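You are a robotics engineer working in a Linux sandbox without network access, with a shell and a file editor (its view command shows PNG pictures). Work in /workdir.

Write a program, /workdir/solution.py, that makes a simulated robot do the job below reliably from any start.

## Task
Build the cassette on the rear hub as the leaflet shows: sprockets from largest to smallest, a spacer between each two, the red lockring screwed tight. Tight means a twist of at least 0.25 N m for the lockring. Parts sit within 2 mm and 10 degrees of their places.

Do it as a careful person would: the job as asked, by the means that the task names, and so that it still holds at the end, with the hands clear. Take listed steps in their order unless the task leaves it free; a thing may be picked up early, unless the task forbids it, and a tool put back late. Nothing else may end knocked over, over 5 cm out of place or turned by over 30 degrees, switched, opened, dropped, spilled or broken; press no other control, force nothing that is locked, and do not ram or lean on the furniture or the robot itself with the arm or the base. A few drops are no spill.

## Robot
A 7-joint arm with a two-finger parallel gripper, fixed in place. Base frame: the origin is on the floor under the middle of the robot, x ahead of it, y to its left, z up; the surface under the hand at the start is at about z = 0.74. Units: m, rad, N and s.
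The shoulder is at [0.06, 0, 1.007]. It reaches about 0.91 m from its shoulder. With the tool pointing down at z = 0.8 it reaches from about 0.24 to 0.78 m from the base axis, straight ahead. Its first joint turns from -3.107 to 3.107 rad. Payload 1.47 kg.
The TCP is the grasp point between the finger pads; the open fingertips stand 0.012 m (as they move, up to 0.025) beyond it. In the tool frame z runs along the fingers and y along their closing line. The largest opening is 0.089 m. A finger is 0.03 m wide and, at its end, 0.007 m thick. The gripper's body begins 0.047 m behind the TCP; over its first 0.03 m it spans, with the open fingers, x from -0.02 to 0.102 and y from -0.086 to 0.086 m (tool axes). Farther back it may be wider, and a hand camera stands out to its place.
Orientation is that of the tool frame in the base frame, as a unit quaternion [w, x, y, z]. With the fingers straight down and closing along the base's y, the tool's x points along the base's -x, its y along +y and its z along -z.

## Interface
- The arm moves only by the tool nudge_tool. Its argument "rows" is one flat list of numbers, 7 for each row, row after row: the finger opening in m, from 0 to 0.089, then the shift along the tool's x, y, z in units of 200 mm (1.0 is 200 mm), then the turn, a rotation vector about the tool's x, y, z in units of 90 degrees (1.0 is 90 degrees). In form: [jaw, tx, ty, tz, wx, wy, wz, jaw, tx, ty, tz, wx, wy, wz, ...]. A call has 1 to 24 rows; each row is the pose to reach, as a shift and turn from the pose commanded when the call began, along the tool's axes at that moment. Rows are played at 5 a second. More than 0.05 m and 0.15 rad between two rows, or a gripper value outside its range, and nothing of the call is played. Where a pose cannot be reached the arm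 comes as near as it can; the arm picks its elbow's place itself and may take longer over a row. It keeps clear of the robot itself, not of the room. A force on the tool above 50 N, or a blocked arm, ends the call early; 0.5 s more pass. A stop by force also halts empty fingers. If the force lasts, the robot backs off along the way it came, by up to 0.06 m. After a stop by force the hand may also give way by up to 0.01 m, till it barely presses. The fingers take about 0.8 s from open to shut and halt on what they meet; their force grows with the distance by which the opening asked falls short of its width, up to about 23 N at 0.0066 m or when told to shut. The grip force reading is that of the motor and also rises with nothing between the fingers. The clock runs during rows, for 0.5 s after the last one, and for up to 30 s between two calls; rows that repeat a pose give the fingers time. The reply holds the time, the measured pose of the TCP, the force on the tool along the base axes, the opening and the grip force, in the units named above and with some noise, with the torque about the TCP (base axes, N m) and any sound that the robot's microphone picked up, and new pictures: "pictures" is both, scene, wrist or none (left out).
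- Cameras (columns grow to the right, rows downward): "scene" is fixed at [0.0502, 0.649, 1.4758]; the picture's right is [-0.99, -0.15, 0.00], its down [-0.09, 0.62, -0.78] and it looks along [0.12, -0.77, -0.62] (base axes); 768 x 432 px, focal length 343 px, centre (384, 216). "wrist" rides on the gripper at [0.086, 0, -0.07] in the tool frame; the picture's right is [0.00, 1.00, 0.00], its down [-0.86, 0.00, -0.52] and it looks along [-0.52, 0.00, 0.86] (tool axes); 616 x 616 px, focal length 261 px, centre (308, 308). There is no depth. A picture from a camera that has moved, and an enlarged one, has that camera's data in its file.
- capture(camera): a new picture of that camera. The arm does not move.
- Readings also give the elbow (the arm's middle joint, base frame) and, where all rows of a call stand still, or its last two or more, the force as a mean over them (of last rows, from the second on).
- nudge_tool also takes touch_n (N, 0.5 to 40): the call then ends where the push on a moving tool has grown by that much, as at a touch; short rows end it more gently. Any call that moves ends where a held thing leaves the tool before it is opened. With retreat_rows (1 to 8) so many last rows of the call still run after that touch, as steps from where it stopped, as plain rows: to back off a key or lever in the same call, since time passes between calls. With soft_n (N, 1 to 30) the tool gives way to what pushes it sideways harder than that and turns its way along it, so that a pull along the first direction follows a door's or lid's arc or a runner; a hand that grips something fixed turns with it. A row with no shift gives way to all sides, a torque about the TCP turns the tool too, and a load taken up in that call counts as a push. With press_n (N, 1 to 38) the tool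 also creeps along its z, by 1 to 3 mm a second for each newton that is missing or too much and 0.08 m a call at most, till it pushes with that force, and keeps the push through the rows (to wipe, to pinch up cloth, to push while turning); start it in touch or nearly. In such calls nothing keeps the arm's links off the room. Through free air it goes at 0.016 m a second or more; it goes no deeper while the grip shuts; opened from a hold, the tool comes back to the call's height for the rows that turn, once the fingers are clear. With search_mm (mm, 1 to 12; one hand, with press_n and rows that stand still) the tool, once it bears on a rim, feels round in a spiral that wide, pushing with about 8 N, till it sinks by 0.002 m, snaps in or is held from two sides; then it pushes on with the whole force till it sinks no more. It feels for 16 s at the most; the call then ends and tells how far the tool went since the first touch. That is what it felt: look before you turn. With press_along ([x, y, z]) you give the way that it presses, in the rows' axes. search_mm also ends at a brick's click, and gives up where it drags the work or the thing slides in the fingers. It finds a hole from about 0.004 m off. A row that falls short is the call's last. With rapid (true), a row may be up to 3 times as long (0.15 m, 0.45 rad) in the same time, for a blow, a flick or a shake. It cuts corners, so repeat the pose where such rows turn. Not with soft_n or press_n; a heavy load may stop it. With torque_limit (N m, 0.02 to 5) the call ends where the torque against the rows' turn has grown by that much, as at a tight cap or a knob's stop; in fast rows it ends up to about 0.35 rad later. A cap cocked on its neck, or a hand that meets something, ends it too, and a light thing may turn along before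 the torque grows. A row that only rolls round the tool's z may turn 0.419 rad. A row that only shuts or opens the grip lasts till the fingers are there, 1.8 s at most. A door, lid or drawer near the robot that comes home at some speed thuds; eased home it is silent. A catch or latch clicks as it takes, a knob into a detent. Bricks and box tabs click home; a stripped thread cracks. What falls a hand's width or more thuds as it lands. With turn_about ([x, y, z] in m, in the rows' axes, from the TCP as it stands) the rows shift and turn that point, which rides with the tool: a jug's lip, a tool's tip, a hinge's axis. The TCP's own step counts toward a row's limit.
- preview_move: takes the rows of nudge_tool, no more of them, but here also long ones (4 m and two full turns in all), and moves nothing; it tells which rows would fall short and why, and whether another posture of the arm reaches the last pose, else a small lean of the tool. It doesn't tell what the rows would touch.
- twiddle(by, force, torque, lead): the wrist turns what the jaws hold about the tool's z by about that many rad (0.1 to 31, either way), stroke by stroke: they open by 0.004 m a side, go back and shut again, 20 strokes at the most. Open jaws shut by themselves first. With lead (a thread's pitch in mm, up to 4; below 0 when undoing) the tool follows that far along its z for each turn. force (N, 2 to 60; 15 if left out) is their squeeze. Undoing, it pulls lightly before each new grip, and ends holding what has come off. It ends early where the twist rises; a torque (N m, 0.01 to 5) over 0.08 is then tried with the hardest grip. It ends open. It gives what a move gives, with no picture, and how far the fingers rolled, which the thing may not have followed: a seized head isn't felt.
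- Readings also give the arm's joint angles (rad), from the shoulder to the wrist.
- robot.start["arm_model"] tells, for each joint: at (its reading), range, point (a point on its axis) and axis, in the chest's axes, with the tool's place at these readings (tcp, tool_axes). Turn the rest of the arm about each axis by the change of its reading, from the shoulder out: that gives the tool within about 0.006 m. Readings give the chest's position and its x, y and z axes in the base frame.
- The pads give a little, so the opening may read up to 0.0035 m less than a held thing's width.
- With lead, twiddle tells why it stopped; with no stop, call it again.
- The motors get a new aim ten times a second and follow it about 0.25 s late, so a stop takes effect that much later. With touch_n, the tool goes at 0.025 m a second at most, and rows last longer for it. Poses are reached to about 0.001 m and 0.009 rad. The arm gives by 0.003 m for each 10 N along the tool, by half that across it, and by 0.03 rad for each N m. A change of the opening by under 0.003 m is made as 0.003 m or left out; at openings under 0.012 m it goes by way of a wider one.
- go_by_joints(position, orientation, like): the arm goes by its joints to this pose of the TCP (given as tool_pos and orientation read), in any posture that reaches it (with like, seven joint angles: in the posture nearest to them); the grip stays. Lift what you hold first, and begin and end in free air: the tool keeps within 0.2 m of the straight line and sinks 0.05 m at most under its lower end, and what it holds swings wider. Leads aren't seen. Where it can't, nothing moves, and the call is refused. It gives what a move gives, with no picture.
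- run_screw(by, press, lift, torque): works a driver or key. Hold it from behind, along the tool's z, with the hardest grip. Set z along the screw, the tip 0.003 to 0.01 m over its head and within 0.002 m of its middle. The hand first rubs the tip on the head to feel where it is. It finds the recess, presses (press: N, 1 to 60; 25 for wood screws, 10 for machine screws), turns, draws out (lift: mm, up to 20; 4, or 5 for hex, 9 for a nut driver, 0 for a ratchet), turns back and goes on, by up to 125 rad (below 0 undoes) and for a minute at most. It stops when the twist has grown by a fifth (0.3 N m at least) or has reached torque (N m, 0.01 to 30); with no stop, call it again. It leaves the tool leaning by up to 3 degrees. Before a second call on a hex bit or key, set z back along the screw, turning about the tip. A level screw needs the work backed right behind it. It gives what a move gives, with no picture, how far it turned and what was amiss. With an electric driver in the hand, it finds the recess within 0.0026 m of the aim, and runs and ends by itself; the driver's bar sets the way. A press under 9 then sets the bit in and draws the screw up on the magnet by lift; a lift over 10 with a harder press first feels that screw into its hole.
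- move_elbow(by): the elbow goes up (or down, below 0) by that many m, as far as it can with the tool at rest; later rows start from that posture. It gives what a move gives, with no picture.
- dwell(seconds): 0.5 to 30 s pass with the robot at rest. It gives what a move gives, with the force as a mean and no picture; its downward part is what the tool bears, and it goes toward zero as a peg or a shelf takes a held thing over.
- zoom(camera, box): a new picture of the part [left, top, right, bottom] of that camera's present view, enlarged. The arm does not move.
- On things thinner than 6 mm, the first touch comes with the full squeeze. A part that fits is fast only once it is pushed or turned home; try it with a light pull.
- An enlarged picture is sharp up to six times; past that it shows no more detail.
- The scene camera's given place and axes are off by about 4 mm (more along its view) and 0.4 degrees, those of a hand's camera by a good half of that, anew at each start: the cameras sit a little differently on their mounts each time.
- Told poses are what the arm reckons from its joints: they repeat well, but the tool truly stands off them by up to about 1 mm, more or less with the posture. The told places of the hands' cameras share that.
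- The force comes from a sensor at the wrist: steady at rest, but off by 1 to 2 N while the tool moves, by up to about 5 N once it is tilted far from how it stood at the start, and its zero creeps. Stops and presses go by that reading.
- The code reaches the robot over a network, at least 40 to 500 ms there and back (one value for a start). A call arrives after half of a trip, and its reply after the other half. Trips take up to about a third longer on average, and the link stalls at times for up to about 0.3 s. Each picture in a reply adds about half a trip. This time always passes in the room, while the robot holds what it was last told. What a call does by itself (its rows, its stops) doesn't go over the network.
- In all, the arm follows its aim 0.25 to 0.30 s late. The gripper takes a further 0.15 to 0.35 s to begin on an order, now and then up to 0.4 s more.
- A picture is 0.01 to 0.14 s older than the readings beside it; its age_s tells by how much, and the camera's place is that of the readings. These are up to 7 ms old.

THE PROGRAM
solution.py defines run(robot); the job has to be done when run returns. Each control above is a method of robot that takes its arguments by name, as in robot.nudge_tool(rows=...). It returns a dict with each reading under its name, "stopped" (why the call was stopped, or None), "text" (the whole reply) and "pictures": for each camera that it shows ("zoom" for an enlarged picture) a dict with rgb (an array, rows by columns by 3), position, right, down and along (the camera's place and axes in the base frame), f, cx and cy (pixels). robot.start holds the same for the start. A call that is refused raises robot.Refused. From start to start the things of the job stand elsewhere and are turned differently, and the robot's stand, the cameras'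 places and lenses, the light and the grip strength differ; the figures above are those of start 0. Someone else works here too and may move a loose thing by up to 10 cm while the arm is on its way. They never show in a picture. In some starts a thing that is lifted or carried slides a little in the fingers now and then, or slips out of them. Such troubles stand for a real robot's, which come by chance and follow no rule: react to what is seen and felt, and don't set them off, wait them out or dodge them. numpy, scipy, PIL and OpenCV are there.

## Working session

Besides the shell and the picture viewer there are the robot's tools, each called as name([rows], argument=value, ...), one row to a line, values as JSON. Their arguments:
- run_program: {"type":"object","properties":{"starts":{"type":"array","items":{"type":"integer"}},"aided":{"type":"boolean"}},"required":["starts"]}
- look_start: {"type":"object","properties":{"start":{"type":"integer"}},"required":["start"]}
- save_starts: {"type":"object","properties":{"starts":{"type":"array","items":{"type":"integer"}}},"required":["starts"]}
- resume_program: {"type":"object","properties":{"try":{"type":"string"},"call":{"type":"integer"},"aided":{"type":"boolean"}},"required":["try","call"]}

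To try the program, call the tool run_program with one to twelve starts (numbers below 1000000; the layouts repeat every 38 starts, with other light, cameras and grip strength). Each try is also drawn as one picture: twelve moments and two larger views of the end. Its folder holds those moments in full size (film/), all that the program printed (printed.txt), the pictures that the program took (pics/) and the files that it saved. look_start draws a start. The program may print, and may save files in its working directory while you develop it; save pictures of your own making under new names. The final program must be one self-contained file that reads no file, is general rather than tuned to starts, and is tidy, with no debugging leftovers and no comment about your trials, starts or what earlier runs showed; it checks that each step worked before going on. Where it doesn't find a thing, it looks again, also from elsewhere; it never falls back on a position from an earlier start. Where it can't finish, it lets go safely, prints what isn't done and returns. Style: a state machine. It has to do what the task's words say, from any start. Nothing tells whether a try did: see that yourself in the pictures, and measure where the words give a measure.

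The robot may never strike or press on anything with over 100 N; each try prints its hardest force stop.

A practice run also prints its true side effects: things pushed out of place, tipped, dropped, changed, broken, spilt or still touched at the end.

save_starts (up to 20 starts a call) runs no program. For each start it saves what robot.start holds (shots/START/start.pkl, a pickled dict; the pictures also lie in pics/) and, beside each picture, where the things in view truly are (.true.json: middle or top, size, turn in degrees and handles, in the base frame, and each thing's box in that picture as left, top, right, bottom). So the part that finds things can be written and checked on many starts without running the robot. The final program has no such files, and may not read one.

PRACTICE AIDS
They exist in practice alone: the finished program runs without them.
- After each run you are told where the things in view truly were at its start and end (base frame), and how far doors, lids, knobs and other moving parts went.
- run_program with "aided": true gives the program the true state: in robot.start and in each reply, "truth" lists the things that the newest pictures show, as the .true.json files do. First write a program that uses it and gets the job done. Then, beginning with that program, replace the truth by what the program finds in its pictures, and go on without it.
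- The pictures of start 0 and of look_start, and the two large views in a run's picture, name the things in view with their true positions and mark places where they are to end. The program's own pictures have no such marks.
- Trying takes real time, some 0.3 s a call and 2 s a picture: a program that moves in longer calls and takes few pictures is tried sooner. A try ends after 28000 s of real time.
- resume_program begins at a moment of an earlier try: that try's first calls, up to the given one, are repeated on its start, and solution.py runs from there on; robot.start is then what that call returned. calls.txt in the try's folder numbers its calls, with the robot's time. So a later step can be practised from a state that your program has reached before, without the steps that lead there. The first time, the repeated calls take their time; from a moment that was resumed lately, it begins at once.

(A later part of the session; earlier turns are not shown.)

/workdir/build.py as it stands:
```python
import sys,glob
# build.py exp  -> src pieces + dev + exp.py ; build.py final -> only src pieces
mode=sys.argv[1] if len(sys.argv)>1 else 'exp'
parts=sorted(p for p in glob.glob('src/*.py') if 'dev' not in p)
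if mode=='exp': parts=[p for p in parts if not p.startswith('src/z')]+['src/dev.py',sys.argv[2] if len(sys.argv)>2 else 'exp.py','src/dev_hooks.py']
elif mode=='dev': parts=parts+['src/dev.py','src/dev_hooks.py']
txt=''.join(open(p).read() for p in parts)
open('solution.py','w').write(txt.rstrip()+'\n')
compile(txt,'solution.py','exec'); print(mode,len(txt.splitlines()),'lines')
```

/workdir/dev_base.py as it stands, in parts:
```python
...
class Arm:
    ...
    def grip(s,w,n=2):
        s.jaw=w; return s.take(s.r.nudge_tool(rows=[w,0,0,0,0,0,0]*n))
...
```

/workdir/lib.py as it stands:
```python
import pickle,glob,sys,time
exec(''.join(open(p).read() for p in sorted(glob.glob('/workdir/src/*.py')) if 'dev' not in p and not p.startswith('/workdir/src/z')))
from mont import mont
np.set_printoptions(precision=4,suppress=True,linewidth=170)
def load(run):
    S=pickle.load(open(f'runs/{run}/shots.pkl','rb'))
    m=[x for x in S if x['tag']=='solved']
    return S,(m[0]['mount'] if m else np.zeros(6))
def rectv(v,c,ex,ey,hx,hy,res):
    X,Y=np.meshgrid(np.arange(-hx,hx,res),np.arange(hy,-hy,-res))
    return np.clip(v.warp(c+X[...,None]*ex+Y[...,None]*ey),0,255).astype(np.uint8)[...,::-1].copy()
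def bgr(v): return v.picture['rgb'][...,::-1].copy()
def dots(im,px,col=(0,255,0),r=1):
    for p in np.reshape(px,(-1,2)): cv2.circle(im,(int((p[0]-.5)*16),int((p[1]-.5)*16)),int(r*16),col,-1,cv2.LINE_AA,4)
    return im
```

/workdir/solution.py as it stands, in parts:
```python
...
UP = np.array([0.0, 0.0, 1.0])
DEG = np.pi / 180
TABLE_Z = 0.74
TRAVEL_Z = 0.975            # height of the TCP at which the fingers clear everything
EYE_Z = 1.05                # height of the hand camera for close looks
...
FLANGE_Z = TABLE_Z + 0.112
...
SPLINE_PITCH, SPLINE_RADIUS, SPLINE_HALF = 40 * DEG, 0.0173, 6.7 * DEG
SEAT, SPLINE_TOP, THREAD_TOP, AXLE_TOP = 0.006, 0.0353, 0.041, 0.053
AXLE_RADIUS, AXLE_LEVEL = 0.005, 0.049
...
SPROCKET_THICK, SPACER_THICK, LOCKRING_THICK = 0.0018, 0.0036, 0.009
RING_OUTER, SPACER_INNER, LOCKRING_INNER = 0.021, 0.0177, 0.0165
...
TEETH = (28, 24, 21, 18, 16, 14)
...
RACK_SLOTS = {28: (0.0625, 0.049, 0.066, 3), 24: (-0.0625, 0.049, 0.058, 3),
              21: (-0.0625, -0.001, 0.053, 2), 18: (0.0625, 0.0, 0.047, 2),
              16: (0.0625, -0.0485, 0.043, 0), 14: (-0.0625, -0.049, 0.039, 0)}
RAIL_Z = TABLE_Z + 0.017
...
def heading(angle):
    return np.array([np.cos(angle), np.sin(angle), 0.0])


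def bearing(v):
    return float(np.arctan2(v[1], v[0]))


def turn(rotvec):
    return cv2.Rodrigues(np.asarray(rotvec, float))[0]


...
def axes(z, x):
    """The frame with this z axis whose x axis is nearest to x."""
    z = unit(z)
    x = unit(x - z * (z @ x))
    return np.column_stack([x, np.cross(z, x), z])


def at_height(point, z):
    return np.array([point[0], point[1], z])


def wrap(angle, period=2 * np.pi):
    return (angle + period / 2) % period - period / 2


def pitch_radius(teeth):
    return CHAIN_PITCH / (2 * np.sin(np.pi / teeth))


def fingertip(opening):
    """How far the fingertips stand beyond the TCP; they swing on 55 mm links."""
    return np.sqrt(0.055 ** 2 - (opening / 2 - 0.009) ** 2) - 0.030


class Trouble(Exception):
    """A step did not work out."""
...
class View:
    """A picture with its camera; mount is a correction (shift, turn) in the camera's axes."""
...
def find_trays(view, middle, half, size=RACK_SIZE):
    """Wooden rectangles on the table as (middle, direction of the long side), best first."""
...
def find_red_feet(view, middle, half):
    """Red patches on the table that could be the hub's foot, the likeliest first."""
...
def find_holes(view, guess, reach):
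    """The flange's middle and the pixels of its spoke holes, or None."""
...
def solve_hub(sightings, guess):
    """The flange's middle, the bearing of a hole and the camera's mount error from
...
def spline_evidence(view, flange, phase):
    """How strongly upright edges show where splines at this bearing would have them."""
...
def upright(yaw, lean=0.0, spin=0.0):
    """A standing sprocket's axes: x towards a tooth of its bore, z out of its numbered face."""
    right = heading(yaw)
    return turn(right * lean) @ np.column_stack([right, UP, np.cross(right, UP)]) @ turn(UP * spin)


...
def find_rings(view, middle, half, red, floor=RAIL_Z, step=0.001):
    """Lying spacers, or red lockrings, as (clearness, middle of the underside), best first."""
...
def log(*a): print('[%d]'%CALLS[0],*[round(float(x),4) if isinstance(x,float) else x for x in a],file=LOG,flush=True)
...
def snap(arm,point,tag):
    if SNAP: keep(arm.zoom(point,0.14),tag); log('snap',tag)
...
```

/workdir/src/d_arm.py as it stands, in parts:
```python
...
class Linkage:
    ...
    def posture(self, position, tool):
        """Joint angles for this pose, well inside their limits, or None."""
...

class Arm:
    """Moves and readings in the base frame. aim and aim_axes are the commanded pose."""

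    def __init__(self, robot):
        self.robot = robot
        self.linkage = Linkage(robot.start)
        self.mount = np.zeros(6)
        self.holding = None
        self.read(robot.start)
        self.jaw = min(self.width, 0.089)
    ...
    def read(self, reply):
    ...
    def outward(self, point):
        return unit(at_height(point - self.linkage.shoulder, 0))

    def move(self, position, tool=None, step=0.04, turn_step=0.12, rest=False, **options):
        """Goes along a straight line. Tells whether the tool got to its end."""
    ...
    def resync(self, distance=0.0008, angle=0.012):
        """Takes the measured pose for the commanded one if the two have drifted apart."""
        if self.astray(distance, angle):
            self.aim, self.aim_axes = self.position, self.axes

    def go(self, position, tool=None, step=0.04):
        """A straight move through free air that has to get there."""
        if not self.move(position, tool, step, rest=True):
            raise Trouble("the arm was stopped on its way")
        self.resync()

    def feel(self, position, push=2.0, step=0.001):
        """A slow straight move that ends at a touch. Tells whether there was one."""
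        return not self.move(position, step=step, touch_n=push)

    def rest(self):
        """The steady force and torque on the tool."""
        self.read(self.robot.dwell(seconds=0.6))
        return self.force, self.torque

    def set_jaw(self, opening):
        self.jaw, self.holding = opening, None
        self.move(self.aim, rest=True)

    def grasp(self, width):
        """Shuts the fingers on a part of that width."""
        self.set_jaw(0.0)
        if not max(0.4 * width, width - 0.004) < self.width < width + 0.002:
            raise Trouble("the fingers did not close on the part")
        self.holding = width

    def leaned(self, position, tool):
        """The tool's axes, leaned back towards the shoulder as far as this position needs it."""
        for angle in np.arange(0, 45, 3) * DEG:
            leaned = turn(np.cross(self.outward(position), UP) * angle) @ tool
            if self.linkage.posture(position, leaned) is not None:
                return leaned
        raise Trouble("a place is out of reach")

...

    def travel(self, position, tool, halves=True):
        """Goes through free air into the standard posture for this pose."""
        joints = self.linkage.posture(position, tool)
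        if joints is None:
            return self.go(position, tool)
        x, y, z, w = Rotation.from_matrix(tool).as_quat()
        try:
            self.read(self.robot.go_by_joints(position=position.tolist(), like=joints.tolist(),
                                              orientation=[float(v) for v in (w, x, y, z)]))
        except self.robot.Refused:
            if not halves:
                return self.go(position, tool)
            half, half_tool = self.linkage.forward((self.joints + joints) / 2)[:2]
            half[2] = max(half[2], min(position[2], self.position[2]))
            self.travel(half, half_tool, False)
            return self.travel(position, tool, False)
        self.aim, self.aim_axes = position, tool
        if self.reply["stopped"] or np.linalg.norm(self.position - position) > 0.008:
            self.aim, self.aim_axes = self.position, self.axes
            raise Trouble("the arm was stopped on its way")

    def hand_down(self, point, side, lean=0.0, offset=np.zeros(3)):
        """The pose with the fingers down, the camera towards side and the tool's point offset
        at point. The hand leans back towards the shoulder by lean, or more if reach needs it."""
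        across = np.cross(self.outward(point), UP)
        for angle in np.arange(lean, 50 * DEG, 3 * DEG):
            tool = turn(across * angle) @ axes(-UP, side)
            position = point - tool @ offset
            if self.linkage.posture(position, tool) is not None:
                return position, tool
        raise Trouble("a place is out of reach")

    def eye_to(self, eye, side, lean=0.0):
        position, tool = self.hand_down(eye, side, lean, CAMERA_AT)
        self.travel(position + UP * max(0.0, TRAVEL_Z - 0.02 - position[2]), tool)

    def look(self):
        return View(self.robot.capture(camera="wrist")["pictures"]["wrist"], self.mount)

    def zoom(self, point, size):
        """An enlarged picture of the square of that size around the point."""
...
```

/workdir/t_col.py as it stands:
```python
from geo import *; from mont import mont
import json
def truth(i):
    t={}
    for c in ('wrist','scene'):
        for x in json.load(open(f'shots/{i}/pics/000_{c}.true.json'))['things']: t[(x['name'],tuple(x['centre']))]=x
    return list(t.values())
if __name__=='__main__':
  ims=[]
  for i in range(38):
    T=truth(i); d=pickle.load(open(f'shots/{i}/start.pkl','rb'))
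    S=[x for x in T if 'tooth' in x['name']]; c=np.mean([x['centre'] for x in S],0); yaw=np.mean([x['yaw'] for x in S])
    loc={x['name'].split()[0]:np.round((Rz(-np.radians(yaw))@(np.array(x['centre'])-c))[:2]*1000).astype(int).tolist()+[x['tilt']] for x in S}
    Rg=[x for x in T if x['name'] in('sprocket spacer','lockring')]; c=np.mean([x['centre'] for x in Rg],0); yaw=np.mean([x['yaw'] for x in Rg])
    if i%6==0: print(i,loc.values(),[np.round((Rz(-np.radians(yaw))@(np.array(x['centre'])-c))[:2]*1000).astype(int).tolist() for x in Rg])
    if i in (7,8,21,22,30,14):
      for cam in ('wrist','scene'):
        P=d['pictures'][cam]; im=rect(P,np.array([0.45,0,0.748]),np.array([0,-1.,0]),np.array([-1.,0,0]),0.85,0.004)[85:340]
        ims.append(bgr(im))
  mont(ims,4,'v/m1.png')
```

View /workdir/v/m.png

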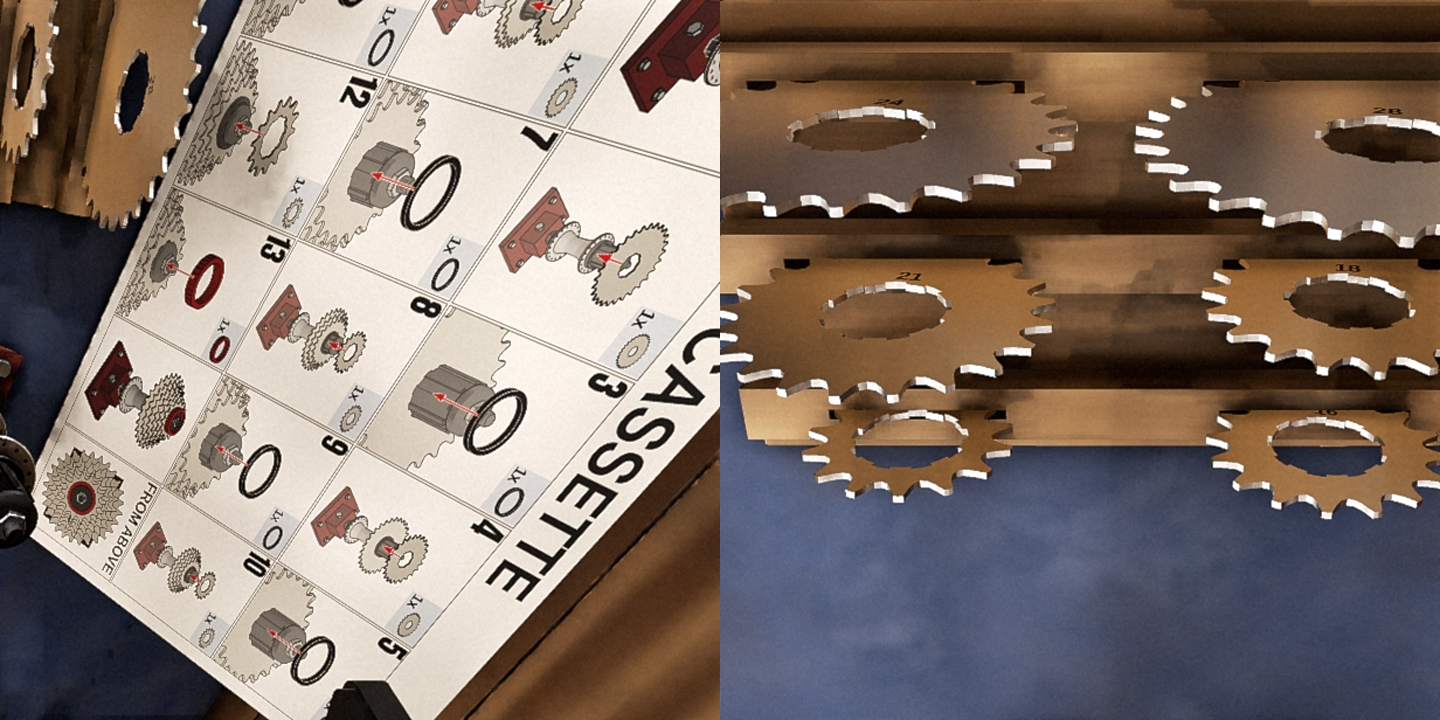

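```bash
cd /workdir
python3 - <<'E'
s=open('build.py').read()
s=s.replace("open('solution.py','w')","if mode=='final': txt=''.join(l for l in txt.splitlines(True) if not l.rstrip().endswith('#dev'))\nopen('solution.py','w')")
open('build.py','w').write(s)
s=open('src/d_arm.py').read()
old=s[s.index("    def leaned(self"):s.index("    def travel(self")]
new='''    def reaches(self, position, tool):
        return self.linkage.posture(position, tool) is not None

    def leaned(self, position, tool):
        """The tool's axes, leaned back towards the shoulder as far as this position needs it."""
        across = np.cross(self.outward(position), UP)
        tools = (turn(across * angle) @ tool for angle in np.arange(0, 45, 3) * DEG)
        return next((leaned for leaned in tools if self.reaches(position, leaned)), tool)

    def rise(self, z):
        """Straight up to that height."""
        above = at_height(self.aim, z)
        if z > self.aim[2]:
            self.go(above, self.leaned(above, self.aim_axes), step=0.025)

    def hover(self, position, tool):
        """Goes to the travelling height above this pose."""
        above = at_height(position, TRAVEL_Z)
        self.travel(above, self.leaned(above, tool))

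'''
s=s.replace(old,new).replace("if self.linkage.posture(position, tool) is not None:\n                return position, tool","if self.reaches(position, tool):\n                return position, tool")
s=s.replace('''class Arm:
''','''def hand_clearance(position, tool, opening, point):
    """How far the upright line through point passes from the downward hand and its camera."""
    gaps = []
    for behind, low, high, half in ((0.04, -0.025, 0.025, opening / 2 + 0.038),
                                    (0.07, 0.0, 0.105, 0.045), (0.09, -0.042, 0.042, 0.052)):
        x, y, _ = (point - position + behind * tool[:, 2]) @ axes(-UP, tool[:, 0])
        gaps.append(np.hypot(max(low - x, x - high, 0.0), max(abs(y) - half, 0.0)))
    return min(gaps)


class Arm:
''')
open('src/d_arm.py','w').write(s)
E
cat > src/e_job.py <<'E'
# ---------------------------------------------------------------- the job

SPACER, LOCKRING = "spacer", "lockring"
STACK = (28, SPACER, 24, SPACER, 21, SPACER, 18, SPACER, 16, SPACER, 14, LOCKRING)
STACK_RADIUS = 0.06
PINCH_RADIUS = 0.0195       # the fingertips reach this near to a sprocket's middle
FINGER_BULK = 0.0123        # thickness of the finger that lies under a level sprocket
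CLEAR_Z = TABLE_Z + 0.135   # fingertips at this height clear the rack's sprockets
RING_JAW, PRESS_JAW = 0.052, 0.038
TIGHT = 0.25


def thickness(part):
    return {SPACER: SPACER_THICK, LOCKRING: LOCKRING_THICK}.get(part, SPROCKET_THICK)


class Cassette:
    """The state machine. Each state is a method that returns the next one."""

    def __init__(self, robot):
        self.robot, self.arm = robot, Arm(robot)
        self.done = 0
        self.hub = None
        self.top = SEAT         # the stack's height over the flange, as last felt

    @property
    def part(self):
        return STACK[self.done]

    def begin(self):
        trays = find_trays(View(self.robot.start["pictures"]["scene"]), np.array([0.45, 0, 0]), 0.9)
        self.bench = np.mean([middle for middle, _ in trays], 0)
        self.arm.set_jaw(0.024)
        return self.survey

    def survey(self):
        arm = self.arm
        out = arm.outward(self.bench)
        arm.eye_to(at_height(self.bench - 0.08 * out, 1.22), out, 27 * DEG)
        view = arm.look()
        trays = find_trays(view, self.bench, 0.45)
        self.rings = {SPACER: [], LOCKRING: []}
        for middle, yaw in trays:
            close = arm.zoom(middle, 0.32)
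            rings = {kind: [ring for _, ring in find_rings(close, middle, 0.14, kind == LOCKRING)]
                     for kind in (SPACER, LOCKRING)}
            yaw = yaw if heading(yaw + np.pi / 2) @ arm.outward(middle) > 0 else yaw + np.pi
            if rings[SPACER] or rings[LOCKRING]:
                self.board, self.rings = (middle, yaw), rings
            else:
                self.rack, self.rack_seen = (middle, yaw), False
        self.feet = find_red_feet(view, self.bench, 0.35)
        log("survey", self.board, self.rack, len(self.rings[SPACER]), len(self.rings[LOCKRING]))  #dev
        return self.measure_hub if self.hub is None else self.next_part

    def measure_hub(self):
        arm = self.arm
        guess = at_height(self.feet[0], FLANGE_Z)
        out = arm.outward(guess)
        left = np.cross(UP, out)
        arm.eye_to(at_height(guess, EYE_Z + 0.03), out, 12 * DEG)
        view = arm.zoom(guess, 0.13)
        guess, pixels = find_holes(view, guess, 0.035)
        sightings = [(view, pixels)]
        for shift, side, lean in ((-0.07 * out - 0.03 * left, -left, 0), (-0.06 * left, out - left, 15),
                                  (-0.07 * out, out, 20), (0.06 * left, out + left, 15),
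                                  (-0.07 * out + 0.03 * left, left, 0)):
            arm.eye_to(at_height(guess + shift, EYE_Z), side, lean * DEG)
            view = arm.zoom(guess + UP * 0.01, 0.085)
            holes = find_holes(view, guess, 0.008)
            if holes:
                sightings.append((view, holes[1]))
        self.hub, hole, arm.mount, error = solve_hub(sightings, guess)
        self.spline = max((hole, hole + SPLINE_PITCH / 2), key=lambda phase: sum(
            spline_evidence(view, self.hub, phase) for view, _ in sightings))
        self.approach = bearing(out) + 50 * DEG
        self.hub_tool = axes(-UP, heading(self.approach - np.pi / 2))
        log("hub", self.hub, self.spline / DEG, arm.mount, error, len(sightings))  #dev
        return self.next_part

    def next_part(self):
        if self.done == len(STACK):
            return None
        log("== part", self.part)  #dev
        if self.part in (SPACER, LOCKRING):
            return self.find_ring
        return self.find_sprocket if self.rack_seen else self.view_rack

    # ------------------------------------------------------------ fetching a sprocket

    def view_rack(self):
        arm, (rack, _) = self.arm, self.rack
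        out = arm.outward(rack)
        arm.eye_to(at_height(rack, EYE_Z + 0.08), out, 21 * DEG)
        middle, yaw = min(find_trays(arm.look(), rack, 0.25), key=lambda t: np.linalg.norm(t[0] - rack))
        self.rack = middle, yaw if heading(yaw + np.pi / 2) @ out > 0 else yaw + np.pi
        self.rack_seen = True
        log("rack", self.rack)  #dev
        return self.find_sprocket

    def find_sprocket(self):
        arm, (rack, yaw) = self.arm, self.rack
        across, away, up, lean = RACK_SLOTS[self.part]
        right, back = heading(yaw), heading(yaw + np.pi / 2)
        guess = at_height(rack + across * right + away * back, TABLE_Z + up)
        arm.eye_to(at_height(guess - 0.15 * back, EYE_Z), -right)
        view = arm.zoom(guess, 2 * pitch_radius(self.part) + 0.045)
        middle, yaw, lean, spin, clear = fit_sprocket(view, self.part, guess, yaw, lean * DEG, 0.016)
        log("sprocket", middle, np.array([yaw, lean, spin]) / DEG, clear)  #dev
        if clear < 0.25:
            self.rack_seen = False
            raise Trouble("the sprocket is not in its slot")
        self.rack = (middle - across * heading(yaw) - away * heading(yaw + np.pi / 2), yaw)
        self.found = middle, yaw, lean, spin
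        return self.pick_sprocket

    def pick_sprocket(self):
        arm, (middle, yaw, lean, spin) = self.arm, self.found
        right, up, face = upright(yaw, lean).T
        reach = PINCH_RADIUS + fingertip(SPROCKET_THICK)
        depth = pitch_radius(self.part) + 0.012 - PINCH_RADIUS
        for slant in sorted(np.arange(-30, 31, 3) * DEG, key=abs):
            tool = turn(face * slant) @ axes(-up, -right)
            pinch = middle - tool[:, 2] * reach
            ready = pinch - tool[:, 2] * depth
            if arm.reaches(pinch, tool) and arm.reaches(ready, tool):
                break
        else:
            raise Trouble("a sprocket is out of reach")
        arm.jaw = 0.024
        arm.hover(ready, tool)
        arm.go(at_height(ready, max(ready[2], CLEAR_Z + 0.025)), tool)
        if arm.feel(ready, 3.0, 0.005) or arm.feel(pinch, 3.0, 0.003):
            raise Trouble("the fingers met something")
        arm.grasp(SPROCKET_THICK)
        log("pinched", arm.reply["grip_force"], "slant", slant / DEG, hand_clearance(pinch, tool, 0.024, self.hub))  #dev
        self.grip = tool.T @ (middle - pinch), tool.T @ upright(yaw, lean, spin)
        arm.go(pinch + up * 0.025, step=0.005)
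        arm.rise(1.03)
        return self.carry_sprocket

    # ------------------------------------------------------------ fetching a ring

    def find_ring(self):
        arm, (_, yaw) = self.arm, self.board
        if not self.rings[self.part]:
            raise Trouble("no ring is known")
        guess = min(self.rings[self.part], key=lambda ring: np.linalg.norm(ring - self.hub))
        arm.eye_to(at_height(guess, EYE_Z), heading(yaw))
        rings = find_rings(arm.zoom(guess, 0.1), guess, 0.04, self.part == LOCKRING, step=0.00025)
        if not rings:
            self.rings[self.part] = [ring for ring in self.rings[self.part] if ring is not guess]
            raise Trouble("the ring is gone")
        log("ring", rings[0], rings[0][1] - guess)  #dev
        self.found = guess[:] = rings[0][1]
        return self.pick_ring

    def ring_grips(self, ring):
        """Poses for taking a ring by its rim, the deepest and most upright first. The fingertips
        go below the ring where they stand beside the rails."""
        rails = self.board[1]
        grips = []
        for swing in np.r_[0, 8, -8, np.arange(30, 345, 30)] * DEG:
            for lean in np.array([0, 6, -6, 12, -12, 18, -18, 24, -24]) * DEG:
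                flat = axes(-UP, heading(rails + swing))
                depth = 0.004 if abs(np.sin(swing)) < 0.2 else -0.0005
                depth = min(depth, 0.007 - thickness(self.part) + SPACER_THICK) - 0.015 * abs(np.sin(lean))
                tool = flat @ turn([0, lean, 0])
                position = ring - UP * depth - tool[:, 2] * fingertip(2 * RING_OUTER)
                if depth + thickness(self.part) > 0.001:
                    grips.append((abs(lean) * 0.02 + abs(wrap(swing)) * 0.0002 - depth, position, tool))
        return [grip[1:] for grip in sorted(grips, key=lambda grip: grip[0])]

    def pick_ring(self):
        arm, ring = self.arm, self.found
        for pinch, tool in self.ring_grips(ring):
            if (hand_clearance(pinch, tool, RING_JAW, self.hub) > STACK_RADIUS + 0.004
                    and arm.reaches(pinch, tool) and arm.reaches(pinch + UP * 0.025, tool)):
                break
        else:
            raise Trouble("a ring is out of reach")
        log("ring grip", pinch - ring, tool[:, 2], wrap(bearing(tool[:, 0]) - self.board[1]) / DEG, hand_clearance(pinch, tool, RING_JAW, self.hub))  #dev
        arm.jaw = RING_JAW
        arm.hover(pinch, tool)
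        ready = pinch + UP * 0.025
        near = at_height(pinch, CLEAR_Z)
        arm.go(near, arm.leaned(near, tool))
        if not arm.move(ready, tool, 0.005, touch_n=3.0) or arm.feel(pinch, 3.0, 0.003):
            raise Trouble("the fingers met something")
        arm.grasp(2 * RING_OUTER)
        self.grip = tool.T @ (ring - pinch), tool.T @ axes(-UP, tool[:, 0])
        arm.go(ready, step=0.005)
        arm.rise(TRAVEL_Z)
        return self.fit_ring

    # ------------------------------------------------------------ at the hub

    def over_hub(self, height):
        """The pose of the tool that holds the part on the hub's axis, this high over the flange."""
        tool = self.frame @ self.grip[1].T
        return self.hub + UP * height - tool @ self.grip[0], tool

    def held_point(self):
        return self.arm.position + self.arm.axes @ self.grip[0] - self.hub

    def shift_grip(self, shift):
        """Notes that the held part lies off by this much from where it was thought to be."""
        self.grip = self.grip[0] + self.arm.aim_axes.T @ shift, self.grip[1]

    def lower_to(self, height, push):
        """Lowers the held part along the hub. Tells the height of a touch, or None."""
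        return self.held_point()[2] if self.arm.feel(self.over_hub(height)[0], push) else None

    def centre_on_axle(self, level, bore, angles):
        """Touches the axle with the held part's bore in three directions and corrects the grip."""
        arm = self.arm
        for _ in range(3):
            touches = []
            for angle in angles:
                arm.go(*self.over_hub(level), step=0.005)
                if not arm.feel(arm.aim + 0.026 * heading(angle), 1.5, 0.0012):
                    raise Trouble("the axle was not felt")
                touches.append(self.held_point()[:2])
            fit = least_squares(lambda v: np.r_[np.linalg.norm(touches - v[:2], axis=1) - v[2],
                                                0.5 * (v[2] - bore + AXLE_RADIUS)],
                                np.r_[0.0, 0.0, bore], x_scale=0.001)
            self.shift_grip(-np.r_[fit.x[:2], 0.0])
            log("felt", np.round(-arm.aim_axes.T @ np.r_[fit.x[:2], 0.0] * 1000, 1), fit.x[2], abs(fit.fun).max())  #dev
            arm.go(*self.over_hub(level), step=0.005)
            if np.linalg.norm(fit.x[:2]) < 0.005 and abs(fit.fun).max() < 0.0006:
                return
        raise Trouble("the axle was not felt clearly")

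    def carry_sprocket(self):
        arm = self.arm
        spins = self.spline + SPLINE_PITCH * (np.arange(9) + 0.5)
        self.frame = max((turn(UP * spin) for spin in spins),
                         key=lambda frame: (frame @ self.grip[1].T)[:, 2] @ heading(self.approach))
        arm.travel(*self.over_hub(1.03 - self.hub[2]))
        for _ in range(3):
            arm.go(*self.over_hub(AXLE_TOP + 0.008))
            if self.lower_to(AXLE_LEVEL, 2.0) is None:
                return self.fit_sprocket
            log("on the axle")  #dev
            arm.go(*self.over_hub(AXLE_TOP + 0.008))
            self.shift_grip(0.013 * arm.aim_axes[:, 2])
        raise Trouble("the bore does not find the axle")

    def fit_sprocket(self):
        arm = self.arm
        release = max(0.026, self.top - SPACER_THICK + FINGER_BULK + 0.0018)
        for _ in range(3):
            back = bearing(-arm.aim_axes[:, 2])
            self.centre_on_axle(AXLE_LEVEL, 0.0169, back + np.array([-80, 0, 80]) * DEG)
            touch = self.lower_to(release, 4.0)
            log("lowered", touch, release)  #dev
            if touch is None or touch < max(THREAD_TOP - 0.001, release + 0.001):
                break
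        arm.jaw, arm.holding = 0.010, None
        arm.move(arm.aim + UP * 0.003, rest=True)
        arm.go(arm.aim - arm.aim_axes[:, 2] * 0.05, step=0.008)
        arm.go(at_height(arm.aim, 1.0))
        arm.hover(self.hub, self.hub_tool)
        return self.press_home

    def fit_ring(self):
        arm = self.arm
        self.frame = self.hub_tool
        if abs(self.grip[1][2, 0]) > 0.01:
            self.frame = axes(-UP, arm.outward(self.hub))
        level = AXLE_LEVEL - 0.0015
        arm.hover(*self.over_hub(level))
        arm.go(*self.over_hub(AXLE_TOP + 0.012))
        if self.lower_to(level, 2.0) is not None:
            raise Trouble("the ring does not find the axle")
        bore = LOCKRING_INNER if self.part == LOCKRING else SPACER_INNER
        for _ in range(3):
            self.centre_on_axle(level, bore, self.approach + np.array([0, 120, 240]) * DEG)
            touch = self.lower_to(self.top, 2.5)
            log("lowered", touch, self.top)  #dev
            if touch is None or touch < THREAD_TOP - 0.0015:
                break
        arm.set_jaw(RING_JAW)
        arm.rise(self.hub[2] + AXLE_TOP + 0.027)
        self.rings[self.part] = [ring for ring in self.rings[self.part]
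                                 if np.linalg.norm(ring - self.found) > 0.01]
        return self.screw_lockring if self.part == LOCKRING else self.press_home

    def feel_top(self):
        """Sets both fingertips on the stack, beside the splines, and tells its height."""
        arm = self.arm
        arm.jaw = PRESS_JAW
        tips = self.hub + UP * fingertip(PRESS_JAW)
        arm.go(tips + UP * AXLE_TOP, self.hub_tool)
        arm.feel(tips + UP * (self.top - 0.005), 4.0, 0.0012)
        return arm.position[2] - tips[2]

    def press_home(self):
        arm = self.arm
        for attempt in range(1):
            top = self.feel_top()
            gap = top - self.top - thickness(self.part)
            log("pressed", gap, top)  #dev
            if abs(gap) < (0.001 if self.done else 0.0016):
                break
        else:
            snap(arm, self.hub + UP * 0.02, "not home")  #dev
            raise SystemError("not home")
        arm.rise(TRAVEL_Z)
        self.top, self.done = top, self.done + 1
        return self.next_part

    def take_lockring(self):
        """Sets the open fingers round the lockring, just over the smallest sprocket."""
        self.arm.jaw = RING_JAW
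        self.arm.go(self.hub + UP * (self.top + 0.0045 + fingertip(2 * RING_OUTER)), self.hub_tool, 0.01)

    def screw_lockring(self):
        arm = self.arm
        self.take_lockring()
        arm.read(self.robot.twiddle(by=24, force=20, torque=0.45, lead=1.0))
        log("twiddle", arm.reply["stopped"], arm.reply["fingers rolled"], arm.position - self.hub)  #dev
        arm.resync(0, 0)
        return self.prove_lockring

    def prove_lockring(self):
        """Turns the ring on until the fingers ride over its flats, and reads the twist."""
        arm = self.arm
        arm.set_jaw(RING_JAW)
        self.take_lockring()
        zero, twists = arm.rest()[1][2], []
        arm.grasp(2 * RING_OUTER)
        for _ in range(20):
            arm.move(arm.aim, arm.aim_axes @ turn(UP * 0.035), rest=True)
            twists.append(arm.torque[2] - zero)
        log("twists", np.round(twists, 2), arm.reply["grip_force"])  #dev
        arm.set_jaw(RING_JAW)
        if sorted(twists)[-2] < TIGHT + 0.02:
            raise SystemError("not tight")
        arm.rise(self.hub[2] + AXLE_TOP + 0.027)
        top = self.feel_top()
        log("lockring top", top - self.top)  #dev
        arm.rise(TRAVEL_Z)
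        self.done += 1
        return self.next_part

    def recover(self):
        arm = self.arm
        if arm.holding:
            raise SystemError("trouble with a part in hand")
        arm.set_jaw(0.024 if self.part in TEETH else RING_JAW)
        arm.rise(TRAVEL_Z)
        return self.next_part


E
cat > src/z_run.py <<'E'
def run(robot):
    job = Cassette(robot)
    state, setbacks = job.begin, 0
    while state:
        try:
            state = state()
        except Trouble as trouble:
            log("TROUBLE", state.__name__, trouble, job.arm.position, job.arm.reply["t"])  #dev
            setbacks += 1
            if setbacks > 6:
                raise
            state = job.recover


E
python3 build.py dev
cat > t7.py <<'E'
exec(open('lib.py').read())
from t_col import truth
for i in range(38):
    class R: start=pickle.load(open(f'shots/{i}/start.pkl','rb'))
    J=Cassette(R); T=truth(i); v=View(R.start['pictures']['scene'])
    Rg=[x for x in T if x['name'] in('sprocket spacer','lockring')]; S=[x for x in T if 'tooth' in x['name']]
    mid=(np.mean([x['centre'] for x in Rg],0)+np.mean([x['centre'] for x in S],0))/2
    J.hub=at_height(find_red_feet(v,mid,0.25)[0],FLANGE_Z)
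    yaw=np.radians(Rg[0]['yaw']); J.board=(None,yaw); out=[]
    for x in Rg:
        J.done=11 if x['name']=='lockring' else 1; ring=at_height(x['centre'],RAIL_Z)
        for pinch,tool in J.ring_grips(ring):
            if hand_clearance(pinch,tool,RING_JAW,J.hub)>.064 and J.arm.reaches(pinch,tool) and J.arm.reaches(pinch+UP*.025,tool):
                sw=round(wrap(bearing(tool[:,0])-yaw)/DEG); le=round(np.arccos(-tool[2,2])/DEG)
                if sw or le: out.append((x['name'][:4],sw,le,round(np.linalg.norm((ring-J.hub)[:2]),3).item()))
                break
        else: out.append((x['name'][:4],'NONE',round(np.linalg.norm((ring-J.hub)[:2]),3).item()))
    dmin=min(np.linalg.norm((np.array(x['centre'])-J.hub)[:2]) for x in S)
    if out or dmin<.14: print(i,J.hub[:2],out,round(dmin,3))
E
python3 t7.py
```

```text
dev 981 lines
3 [ 0.5936 -0.0693] [('lock', 0, 6, 0.367)] 0.178
4 [ 0.6575 -0.2704] [('spro', -90, 0, 0.111), ('spro', -60, 0, 0.118)] 0.198
5 [ 0.6964 -0.0506] [] 0.127
7 [0.5972 0.3113] [] 0.138
8 [ 0.6004 -0.1626] [] 0.097
10 [ 0.6091 -0.1196] [('spro', 0, 6, 0.107)] 0.192
12 [ 0.5912 -0.1554] [] 0.097
13 [ 0.603  -0.1162] [('lock', 0, 12, 0.314)] 0.139
14 [0.5959 0.2005] [('spro', 'NONE', 0.069), ('spro', 'NONE', 0.085), ('spro', 'NONE', 0.024), ('spro', 'NONE', 0.055)] 0.237
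15 [ 0.6365 -0.1208] [('spro', 0, 6, 0.111), ('lock', 8, 6, 0.252)] 0.216
17 [ 0.6131 -0.2126] [('spro', 0, 6, 0.105)] 0.197
18 [ 0.5992 -0.0683] [('lock', 0, 6, 0.321)] 0.208
20 [0.5929 0.2176] [] 0.107
22 [ 0.3424 -0.6011] [('spro', -60, 0, 0.121), ('lock', 0, 6, 0.196)] 0.181
23 [0.6006 0.2116] [] 0.127
24 [ 0.6494 -0.1082] [] 0.094
26 [ 0.6003 -0.1611] [('lock', 8, 6, 0.319)] 0.174
27 [ 0.6097 -0.0312] [] 0.112
29 [ 0.6627 -0.1391] [('spro', 0, 6, 0.352), ('lock', 0, 12, 0.312)] 0.179
30 [ 0.6507 -0.0116] [('spro', -90, 0, 0.108), ('spro', -8, 6, 0.125)] 0.125
31 [ 0.6154 -0.0876] [] 0.122
35 [0.6551 0.267 ] [] 0.102
```

```bash
cd /workdir && cat > rep.py <<'E'
import sys,glob,re
for d in sorted(glob.glob(f'runs/{sys.argv[1]}_start*'),key=lambda d:int(d.split('start')[1])):
    L=open(d+'/log.txt').read().replace('\n ',' ').splitlines(); out=[]
    for l in L:
        m=re.match(r'\[(\d+)\] (.*)',l)
        if not m: continue
        n,t=m.groups(); num=[float(x) for x in re.findall(r'-?\d+\.\d*(?:e-?\d+)?',t)]
        if t.startswith('== part'): out.append('|'+t[8:].replace('spacer','s').replace('lockring','L'))
        elif t.startswith('felt') and (max(abs(x) for x in num[:3])>2 or num[4]>.0006): out.append('slid(%.0f,%.0f,%.0f)'%tuple(num[:3]))
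        elif t.startswith('lowered') and 'None' not in t and num[0]>.033 and num[0]>num[1]+.006: out.append('low%.1f'%(num[0]*1e3))
        elif t.startswith('pressed') and abs(num[0])>.0007: out.append('gap%.1f'%(num[0]*1e3))
        elif t.startswith('pinched') and num[-1]<.075: out.append('clr%.0f'%(num[-1]*1e3))
        elif t.startswith('twists'): out.append('tw%.2f/%.0fN'%(max(num[:-1]),num[-1]))
        elif t.startswith('twiddle'): out.append('twid(%s %.0f)'%(t[8:30].split()[0:4] if 'None' not in t else '',num[-4]))
        elif t.startswith(('TROUBLE','EXC','!','on the','lockring top')): out.append(f'[{n}]'+re.sub(r'\s+',' ',t)[:int(sys.argv[2]) if len(sys.argv)>2 else 110])
    print(d.split('/')[1],' '.join(out))
E
```

```text
(no output)
```

run_program(starts=[3,4,8,10,13,22,24,30])

```text
start 3: the program ran to its end; ended at 888 s after 367 calls; force stops 0; side effects: none; picture: runs/030_start3/film.png
truly, at the start (base frame, m): twenty-eight tooth sprocket middle [0.625, 0.113, 0.806], turned -84.0 degrees; sprocket spacer middle [0.557, -0.289, 0.759], turned -86.0 degrees; twenty-four tooth sprocket middle [0.611, 0.238, 0.798], turned -84.0 degrees; sprocket spacer middle [0.563, -0.364, 0.759], turned -86.0 degrees; twenty-one tooth sprocket middle [0.561, 0.232, 0.793], turned -84.0 degrees; sprocket spacer middle [0.569, -0.438, 0.759], turned -86.0 degrees; eighteen tooth sprocket middle [0.576, 0.108, 0.787], turned -84.0 degrees; sprocket spacer middle [0.633, -0.283, 0.759], turned -86.0 degrees; sixteen tooth sprocket middle [0.528, 0.102, 0.783], turned -83.0 degrees; sprocket spacer middle [0.639, -0.358, 0.759], turned -86.0 degrees; fourteen tooth sprocket middle [0.514, 0.226, 0.779], turned -83.0 degrees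; lockring middle [0.645, -0.433, 0.761], turned -86.0 degrees
truly, at the end (base frame, m): twenty-eight tooth sprocket middle [0.61, -0.1, 0.859], turned 151.0 degrees; twenty-four tooth sprocket middle [0.61, -0.1, 0.864], turned 150.0 degrees; twenty-one tooth sprocket middle [0.61, -0.1, 0.87], turned 150.0 degrees; eighteen tooth sprocket middle [0.61, -0.1, 0.875], turned 151.0 degrees; sixteen tooth sprocket middle [0.61, -0.1, 0.881], turned 150.0 degrees; fourteen tooth sprocket middle [0.61, -0.1, 0.886], turned 149.0 degrees; lockring middle [0.61, -0.1, 0.892], turned 9.0 degrees; leaflet middle [0.851, -0.062, 0.873], turned -99.0 degrees; spacer board middle [0.601, -0.361, 0.748], turned -86.0 degrees; sprocket rack middle [0.571, 0.167, 0.751], turned -83.0 degrees
EXC SystemError('not tight')

start 4: the program ran to its end; ended at 865 s after 374 calls; force stops 0; side effects: none; picture: runs/030_start4/film.png
truly, at the start (base frame, m): twenty-eight tooth sprocket middle [0.725, -0.084, 0.806], turned -109.0 degrees; sprocket spacer middle [0.485, -0.336, 0.759], turned -61.0 degrees; twenty-four tooth sprocket middle [0.766, 0.034, 0.798], turned -109.0 degrees; sprocket spacer middle [0.521, -0.402, 0.759], turned -61.0 degrees; twenty-one tooth sprocket middle [0.719, 0.051, 0.793], turned -109.0 degrees; sprocket spacer middle [0.557, -0.468, 0.759], turned -61.0 degrees; eighteen tooth sprocket middle [0.679, -0.068, 0.787], turned -109.0 degrees; sprocket spacer middle [0.551, -0.3, 0.759], turned -61.0 degrees; sixteen tooth sprocket middle [0.633, -0.052, 0.783], turned -109.0 degrees; sprocket spacer middle [0.587, -0.365, 0.759], turned -61.0 degrees; fourteen tooth sprocket middle [0.674, 0.066, 0.779], turned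 -109.0 degrees; lockring middle [0.624, -0.431, 0.761], turned -61.0 degrees
truly, at the end (base frame, m): twenty-eight tooth sprocket middle [0.66, -0.25, 0.859], turned 110.0 degrees; twenty-four tooth sprocket middle [0.66, -0.25, 0.864], turned 110.0 degrees; twenty-one tooth sprocket middle [0.66, -0.25, 0.87], turned 110.0 degrees; eighteen tooth sprocket middle [0.66, -0.25, 0.875], turned 111.0 degrees; sixteen tooth sprocket middle [0.66, -0.25, 0.881], turned 109.0 degrees; fourteen tooth sprocket middle [0.66, -0.25, 0.886], turned 108.0 degrees; lockring middle [0.66, -0.25, 0.892], turned -52.0 degrees; spacer board middle [0.554, -0.384, 0.748], turned -61.0 degrees; sprocket rack middle [0.699, -0.011, 0.751], turned -109.0 degrees; leaflet middle [0.949, -0.308, 0.873], turned -98.0 degrees
EXC SystemError('not tight')

start 8: the program ran to its end; ended at 526 s after 229 calls; force stops 0; side effects: cs spacer4 is still touched; picture: runs/030_start8/film.png
truly, at the start (base frame, m): twenty-eight tooth sprocket middle [0.522, -0.105, 0.806], turned -120.0 degrees; sprocket spacer middle [0.578, -0.306, 0.759], turned -116.0 degrees; twenty-four tooth sprocket middle [0.584, 0.004, 0.798], turned -120.0 degrees; sprocket spacer middle [0.545, -0.374, 0.759], turned -116.0 degrees; twenty-one tooth sprocket middle [0.541, 0.028, 0.793], turned -120.0 degrees; sprocket spacer middle [0.513, -0.442, 0.759], turned -116.0 degrees; eighteen tooth sprocket middle [0.48, -0.081, 0.787], turned -120.0 degrees; sprocket spacer middle [0.646, -0.339, 0.759], turned -116.0 degrees; sixteen tooth sprocket middle [0.437, -0.057, 0.783], turned -119.0 degrees; sprocket spacer middle [0.614, -0.407, 0.759], turned -116.0 degrees; fourteen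 tooth sprocket middle [0.499, 0.052, 0.779], turned -119.0 degrees; lockring middle [0.582, -0.475, 0.761], turned -116.0 degrees
truly, at the end (base frame, m): twenty-eight tooth sprocket middle [0.61, -0.15, 0.859], turned 150.0 degrees; twenty-four tooth sprocket middle [0.61, -0.15, 0.864], turned 150.0 degrees; twenty-one tooth sprocket middle [0.61, -0.15, 0.87], turned 151.0 degrees; sprocket spacer middle [0.513, -0.442, 0.759], turned -116.0 degrees; eighteen tooth sprocket middle [0.61, -0.15, 0.876], turned 150.0 degrees; sixteen tooth sprocket middle [0.437, -0.057, 0.783], turned -119.0 degrees; sprocket spacer middle [0.587, -0.138, 0.91], turned -57.0 degrees; fourteen tooth sprocket middle [0.499, 0.052, 0.779], turned -119.0 degrees; lockring middle [0.582, -0.475, 0.761], turned -116.0 degrees; sprocket rack middle [0.51, -0.029, 0.751], turned -119.0 degrees; leaflet middle [0.852, -0.196, 0.873], turned -81.0 degrees; spacer board middle [0.58, -0.391, 0.748], turned -116.0 degrees
EXC SystemError('trouble with a part in hand')

start 10: the program ran to its end; ended at 383 s after 168 calls; force stops 0; side effects: none; picture: runs/030_start10/film.png
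truly, at the start (base frame, m): twenty-eight tooth sprocket middle [0.732, 0.069, 0.806], turned -92.0 degrees; sprocket spacer middle [0.6, -0.226, 0.759], turned -111.0 degrees; twenty-four tooth sprocket middle [0.735, 0.194, 0.798], turned -92.0 degrees; sprocket spacer middle [0.574, -0.296, 0.759], turned -111.0 degrees; twenty-one tooth sprocket middle [0.685, 0.195, 0.793], turned -92.0 degrees; sprocket spacer middle [0.547, -0.366, 0.759], turned -111.0 degrees; eighteen tooth sprocket middle [0.683, 0.07, 0.787], turned -92.0 degrees; sprocket spacer middle [0.671, -0.253, 0.759], turned -111.0 degrees; sixteen tooth sprocket middle [0.635, 0.071, 0.783], turned -91.0 degrees; sprocket spacer middle [0.645, -0.323, 0.759], turned -111.0 degrees; fourteen tooth sprocket middle [0.637, 0.196, 0.779], turned -91.0 degrees; lockring middle [0.619, -0.393, 0.761], turned -111.0 degrees; spacer board middle [0.609, -0.31, 0.748], turned -111.0 degrees
truly, at the end (base frame, m): twenty-eight tooth sprocket middle [0.61, -0.1, 0.859], turned 150.0 degrees; twenty-four tooth sprocket middle [0.61, -0.1, 0.864], turned 150.0 degrees; sprocket spacer middle [0.574, -0.296, 0.759], turned -111.0 degrees; twenty-one tooth sprocket middle [0.687, 0.195, 0.792], turned -90.0 degrees; sprocket spacer middle [0.547, -0.366, 0.759], turned -111.0 degrees; eighteen tooth sprocket middle [0.679, 0.07, 0.787], turned -92.0 degrees; sprocket spacer middle [0.61, -0.1, 0.867], turned -50.0 degrees; sixteen tooth sprocket middle [0.631, 0.071, 0.783], turned -91.0 degrees; sprocket spacer middle [0.645, -0.323, 0.759], turned -111.0 degrees; fourteen tooth sprocket middle [0.633, 0.195, 0.779], turned -91.0 degrees; lockring middle [0.619, -0.393, 0.761], turned -111.0 degrees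; sprocket rack middle [0.682, 0.13, 0.751], turned -91.0 degrees; leaflet middle [0.928, 0.0, 0.873], turned -91.0 degrees
EXC Trouble('the sprocket is not in its slot')

start 13: the program ran to its end; ended at 282 s after 128 calls; force stops 0; side effects: cs spacer0 is still touched; picture: runs/030_start13/film.png
truly, at the start (base frame, m): twenty-eight tooth sprocket middle [0.555, 0.014, 0.806], turned -119.0 degrees; sprocket spacer middle [0.556, -0.312, 0.759], turned -66.0 degrees; twenty-four tooth sprocket middle [0.616, 0.124, 0.798], turned -119.0 degrees; sprocket spacer middle [0.586, -0.381, 0.759], turned -66.0 degrees; twenty-one tooth sprocket middle [0.572, 0.148, 0.793], turned -119.0 degrees; sprocket spacer middle [0.616, -0.449, 0.759], turned -66.0 degrees; eighteen tooth sprocket middle [0.512, 0.038, 0.787], turned -119.0 degrees; sprocket spacer middle [0.625, -0.281, 0.759], turned -66.0 degrees; sixteen tooth sprocket middle [0.47, 0.061, 0.783], turned -119.0 degrees; sprocket spacer middle [0.655, -0.35, 0.759], turned -66.0 degrees; fourteen tooth sprocket middle [0.53, 0.171, 0.779], turned -119.0 degrees; lockring middle [0.686, -0.419, 0.761], turned -66.0 degrees
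truly, at the end (base frame, m): twenty-eight tooth sprocket middle [0.61, -0.1, 0.859], turned 150.0 degrees; sprocket spacer middle [0.61, -0.1, 0.883], turned -56.0 degrees; twenty-four tooth sprocket middle [0.61, -0.099, 0.864], turned 150.0 degrees; sprocket spacer middle [0.586, -0.381, 0.759], turned -66.0 degrees; twenty-one tooth sprocket middle [0.572, 0.148, 0.793], turned -119.0 degrees; sprocket spacer middle [0.616, -0.449, 0.759], turned -66.0 degrees; eighteen tooth sprocket middle [0.512, 0.038, 0.787], turned -119.0 degrees; sixteen tooth sprocket middle [0.47, 0.061, 0.783], turned -119.0 degrees; sprocket spacer middle [0.655, -0.35, 0.759], turned -66.0 degrees; fourteen tooth sprocket middle [0.53, 0.171, 0.779], turned -119.0 degrees; lockring middle [0.686, -0.419, 0.761], turned -66.0 degrees; sprocket rack middle [0.543, 0.09, 0.751], turned -119.0 degrees; leaflet middle [0.891, -0.106, 0.873], turned -103.0 degrees; spacer board middle [0.621, -0.365, 0.748], turned -66.0 degrees
EXC SystemError('not home')

start 22: the program ran to its end; ended at 621 s after 239 calls; force stops 0; side effects: cs spacer1 is still touched; picture: runs/030_start22/film.png
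truly, at the start (base frame, m): twenty-eight tooth sprocket middle [0.487, -0.457, 0.806], turned -108.0 degrees; sprocket spacer middle [0.15, -0.561, 0.759], turned -103.0 degrees; twenty-four tooth sprocket middle [0.524, -0.338, 0.798], turned -108.0 degrees; sprocket spacer middle [0.133, -0.635, 0.759], turned -103.0 degrees; twenty-one tooth sprocket middle [0.477, -0.323, 0.793], turned -108.0 degrees; sprocket spacer middle [0.116, -0.708, 0.759], turned -103.0 degrees; eighteen tooth sprocket middle [0.44, -0.442, 0.787], turned -108.0 degrees; sprocket spacer middle [0.224, -0.578, 0.759], turned -103.0 degrees; sixteen tooth sprocket middle [0.394, -0.428, 0.783], turned -107.0 degrees; sprocket spacer middle [0.207, -0.651, 0.759], turned -103.0 degrees; fourteen tooth sprocket middle [0.431, -0.309, 0.779], turned -107.0 degrees; lockring middle [0.191, -0.725, 0.761], turned -103.0 degrees; sprocket rack middle [0.46, -0.386, 0.751], turned -107.0 degrees
truly, at the end (base frame, m): twenty-eight tooth sprocket middle [0.361, -0.573, 0.859], turned 104.0 degrees; twenty-four tooth sprocket middle [0.36, -0.573, 0.864], turned 105.0 degrees; sprocket spacer middle [0.353, -0.548, 0.906], turned -102.0 degrees; twenty-one tooth sprocket middle [0.36, -0.573, 0.87], turned 104.0 degrees; sprocket spacer middle [0.116, -0.708, 0.759], turned -103.0 degrees; eighteen tooth sprocket middle [0.361, -0.573, 0.876], turned 105.0 degrees; sixteen tooth sprocket middle [0.394, -0.428, 0.783], turned -107.0 degrees; fourteen tooth sprocket middle [0.431, -0.309, 0.779], turned -107.0 degrees; lockring middle [0.191, -0.725, 0.761], turned -103.0 degrees; sprocket rack middle [0.46, -0.386, 0.751], turned -107.0 degrees; spacer board middle [0.17, -0.643, 0.748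], turned -103.0 degrees; leaflet middle [0.56, -0.76, 0.873], turned -145.0 degrees
EXC SystemError('trouble with a part in hand')

start 24: the program ran to its end; ended at 707 s after 322 calls; force stops 0; side effects: cs cog14 is still touched; picture: runs/030_start24/film.png
truly, at the start (base frame, m): twenty-eight tooth sprocket middle [0.59, -0.035, 0.806], turned -114.0 degrees; sprocket spacer middle [0.572, -0.211, 0.759], turned -122.0 degrees; twenty-four tooth sprocket middle [0.641, 0.079, 0.798], turned -114.0 degrees; sprocket spacer middle [0.533, -0.275, 0.759], turned -122.0 degrees; twenty-one tooth sprocket middle [0.595, 0.099, 0.793], turned -114.0 degrees; sprocket spacer middle [0.493, -0.338, 0.759], turned -122.0 degrees; eighteen tooth sprocket middle [0.546, -0.015, 0.787], turned -114.0 degrees; sprocket spacer middle [0.637, -0.251, 0.759], turned -122.0 degrees; sixteen tooth sprocket middle [0.501, 0.004, 0.783], turned -114.0 degrees; sprocket spacer middle [0.597, -0.315, 0.759], turned -122.0 degrees; fourteen tooth sprocket middle [0.551, 0.119, 0.779], turned -114.0 degrees; lockring middle [0.558, -0.379, 0.761], turned -122.0 degrees
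truly, at the end (base frame, m): twenty-eight tooth sprocket middle [0.66, -0.1, 0.859], turned 150.0 degrees; twenty-four tooth sprocket middle [0.66, -0.1, 0.864], turned 151.0 degrees; twenty-one tooth sprocket middle [0.66, -0.1, 0.87], turned 151.0 degrees; sprocket spacer middle [0.66, -0.1, 0.883], turned -49.0 degrees; eighteen tooth sprocket middle [0.66, -0.1, 0.875], turned 150.0 degrees; sixteen tooth sprocket middle [0.66, -0.1, 0.881], turned 150.0 degrees; fourteen tooth sprocket middle [0.663, -0.096, 0.894], turned 150.0 degrees; lockring middle [0.558, -0.379, 0.761], turned -122.0 degrees; sprocket rack middle [0.57, 0.039, 0.751], turned -114.0 degrees; spacer board middle [0.565, -0.295, 0.748], turned -122.0 degrees; leaflet middle [0.937, -0.083, 0.873], turned -89.0 degrees
EXC SystemError('not home')

start 30: the program ran to its end; ended at 898 s after 376 calls; force stops 0; side effects: none; picture: runs/030_start30/film.png
truly, at the start (base frame, m): twenty-eight tooth sprocket middle [0.565, 0.08, 0.806], turned -118.0 degrees; sprocket spacer middle [0.482, -0.083, 0.759], turned -64.0 degrees; twenty-four tooth sprocket middle [0.623, 0.191, 0.798], turned -118.0 degrees; sprocket spacer middle [0.515, -0.15, 0.759], turned -64.0 degrees; twenty-one tooth sprocket middle [0.579, 0.214, 0.793], turned -118.0 degrees; sprocket spacer middle [0.548, -0.218, 0.759], turned -64.0 degrees; eighteen tooth sprocket middle [0.521, 0.103, 0.787], turned -118.0 degrees; sprocket spacer middle [0.55, -0.05, 0.759], turned -64.0 degrees; sixteen tooth sprocket middle [0.479, 0.126, 0.783], turned -118.0 degrees; sprocket spacer middle [0.583, -0.117, 0.759], turned -64.0 degrees; fourteen tooth sprocket middle [0.537, 0.236, 0.779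], turned -118.0 degrees; lockring middle [0.616, -0.184, 0.761], turned -64.0 degrees
truly, at the end (base frame, m): twenty-eight tooth sprocket middle [0.66, 0.0, 0.859], turned 150.0 degrees; twenty-four tooth sprocket middle [0.66, 0.0, 0.864], turned 150.0 degrees; twenty-one tooth sprocket middle [0.66, 0.0, 0.87], turned 151.0 degrees; eighteen tooth sprocket middle [0.66, 0.0, 0.875], turned 152.0 degrees; sixteen tooth sprocket middle [0.66, 0.0, 0.881], turned 150.0 degrees; fourteen tooth sprocket middle [0.66, 0.0, 0.886], turned 152.0 degrees; lockring middle [0.66, 0.0, 0.892], turned -41.0 degrees; leaflet middle [0.863, -0.105, 0.873], turned -90.0 degrees; spacer board middle [0.549, -0.134, 0.748], turned -64.0 degrees; sprocket rack middle [0.551, 0.155, 0.751], turned -118.0 degrees
EXC SystemError('not tight')
```

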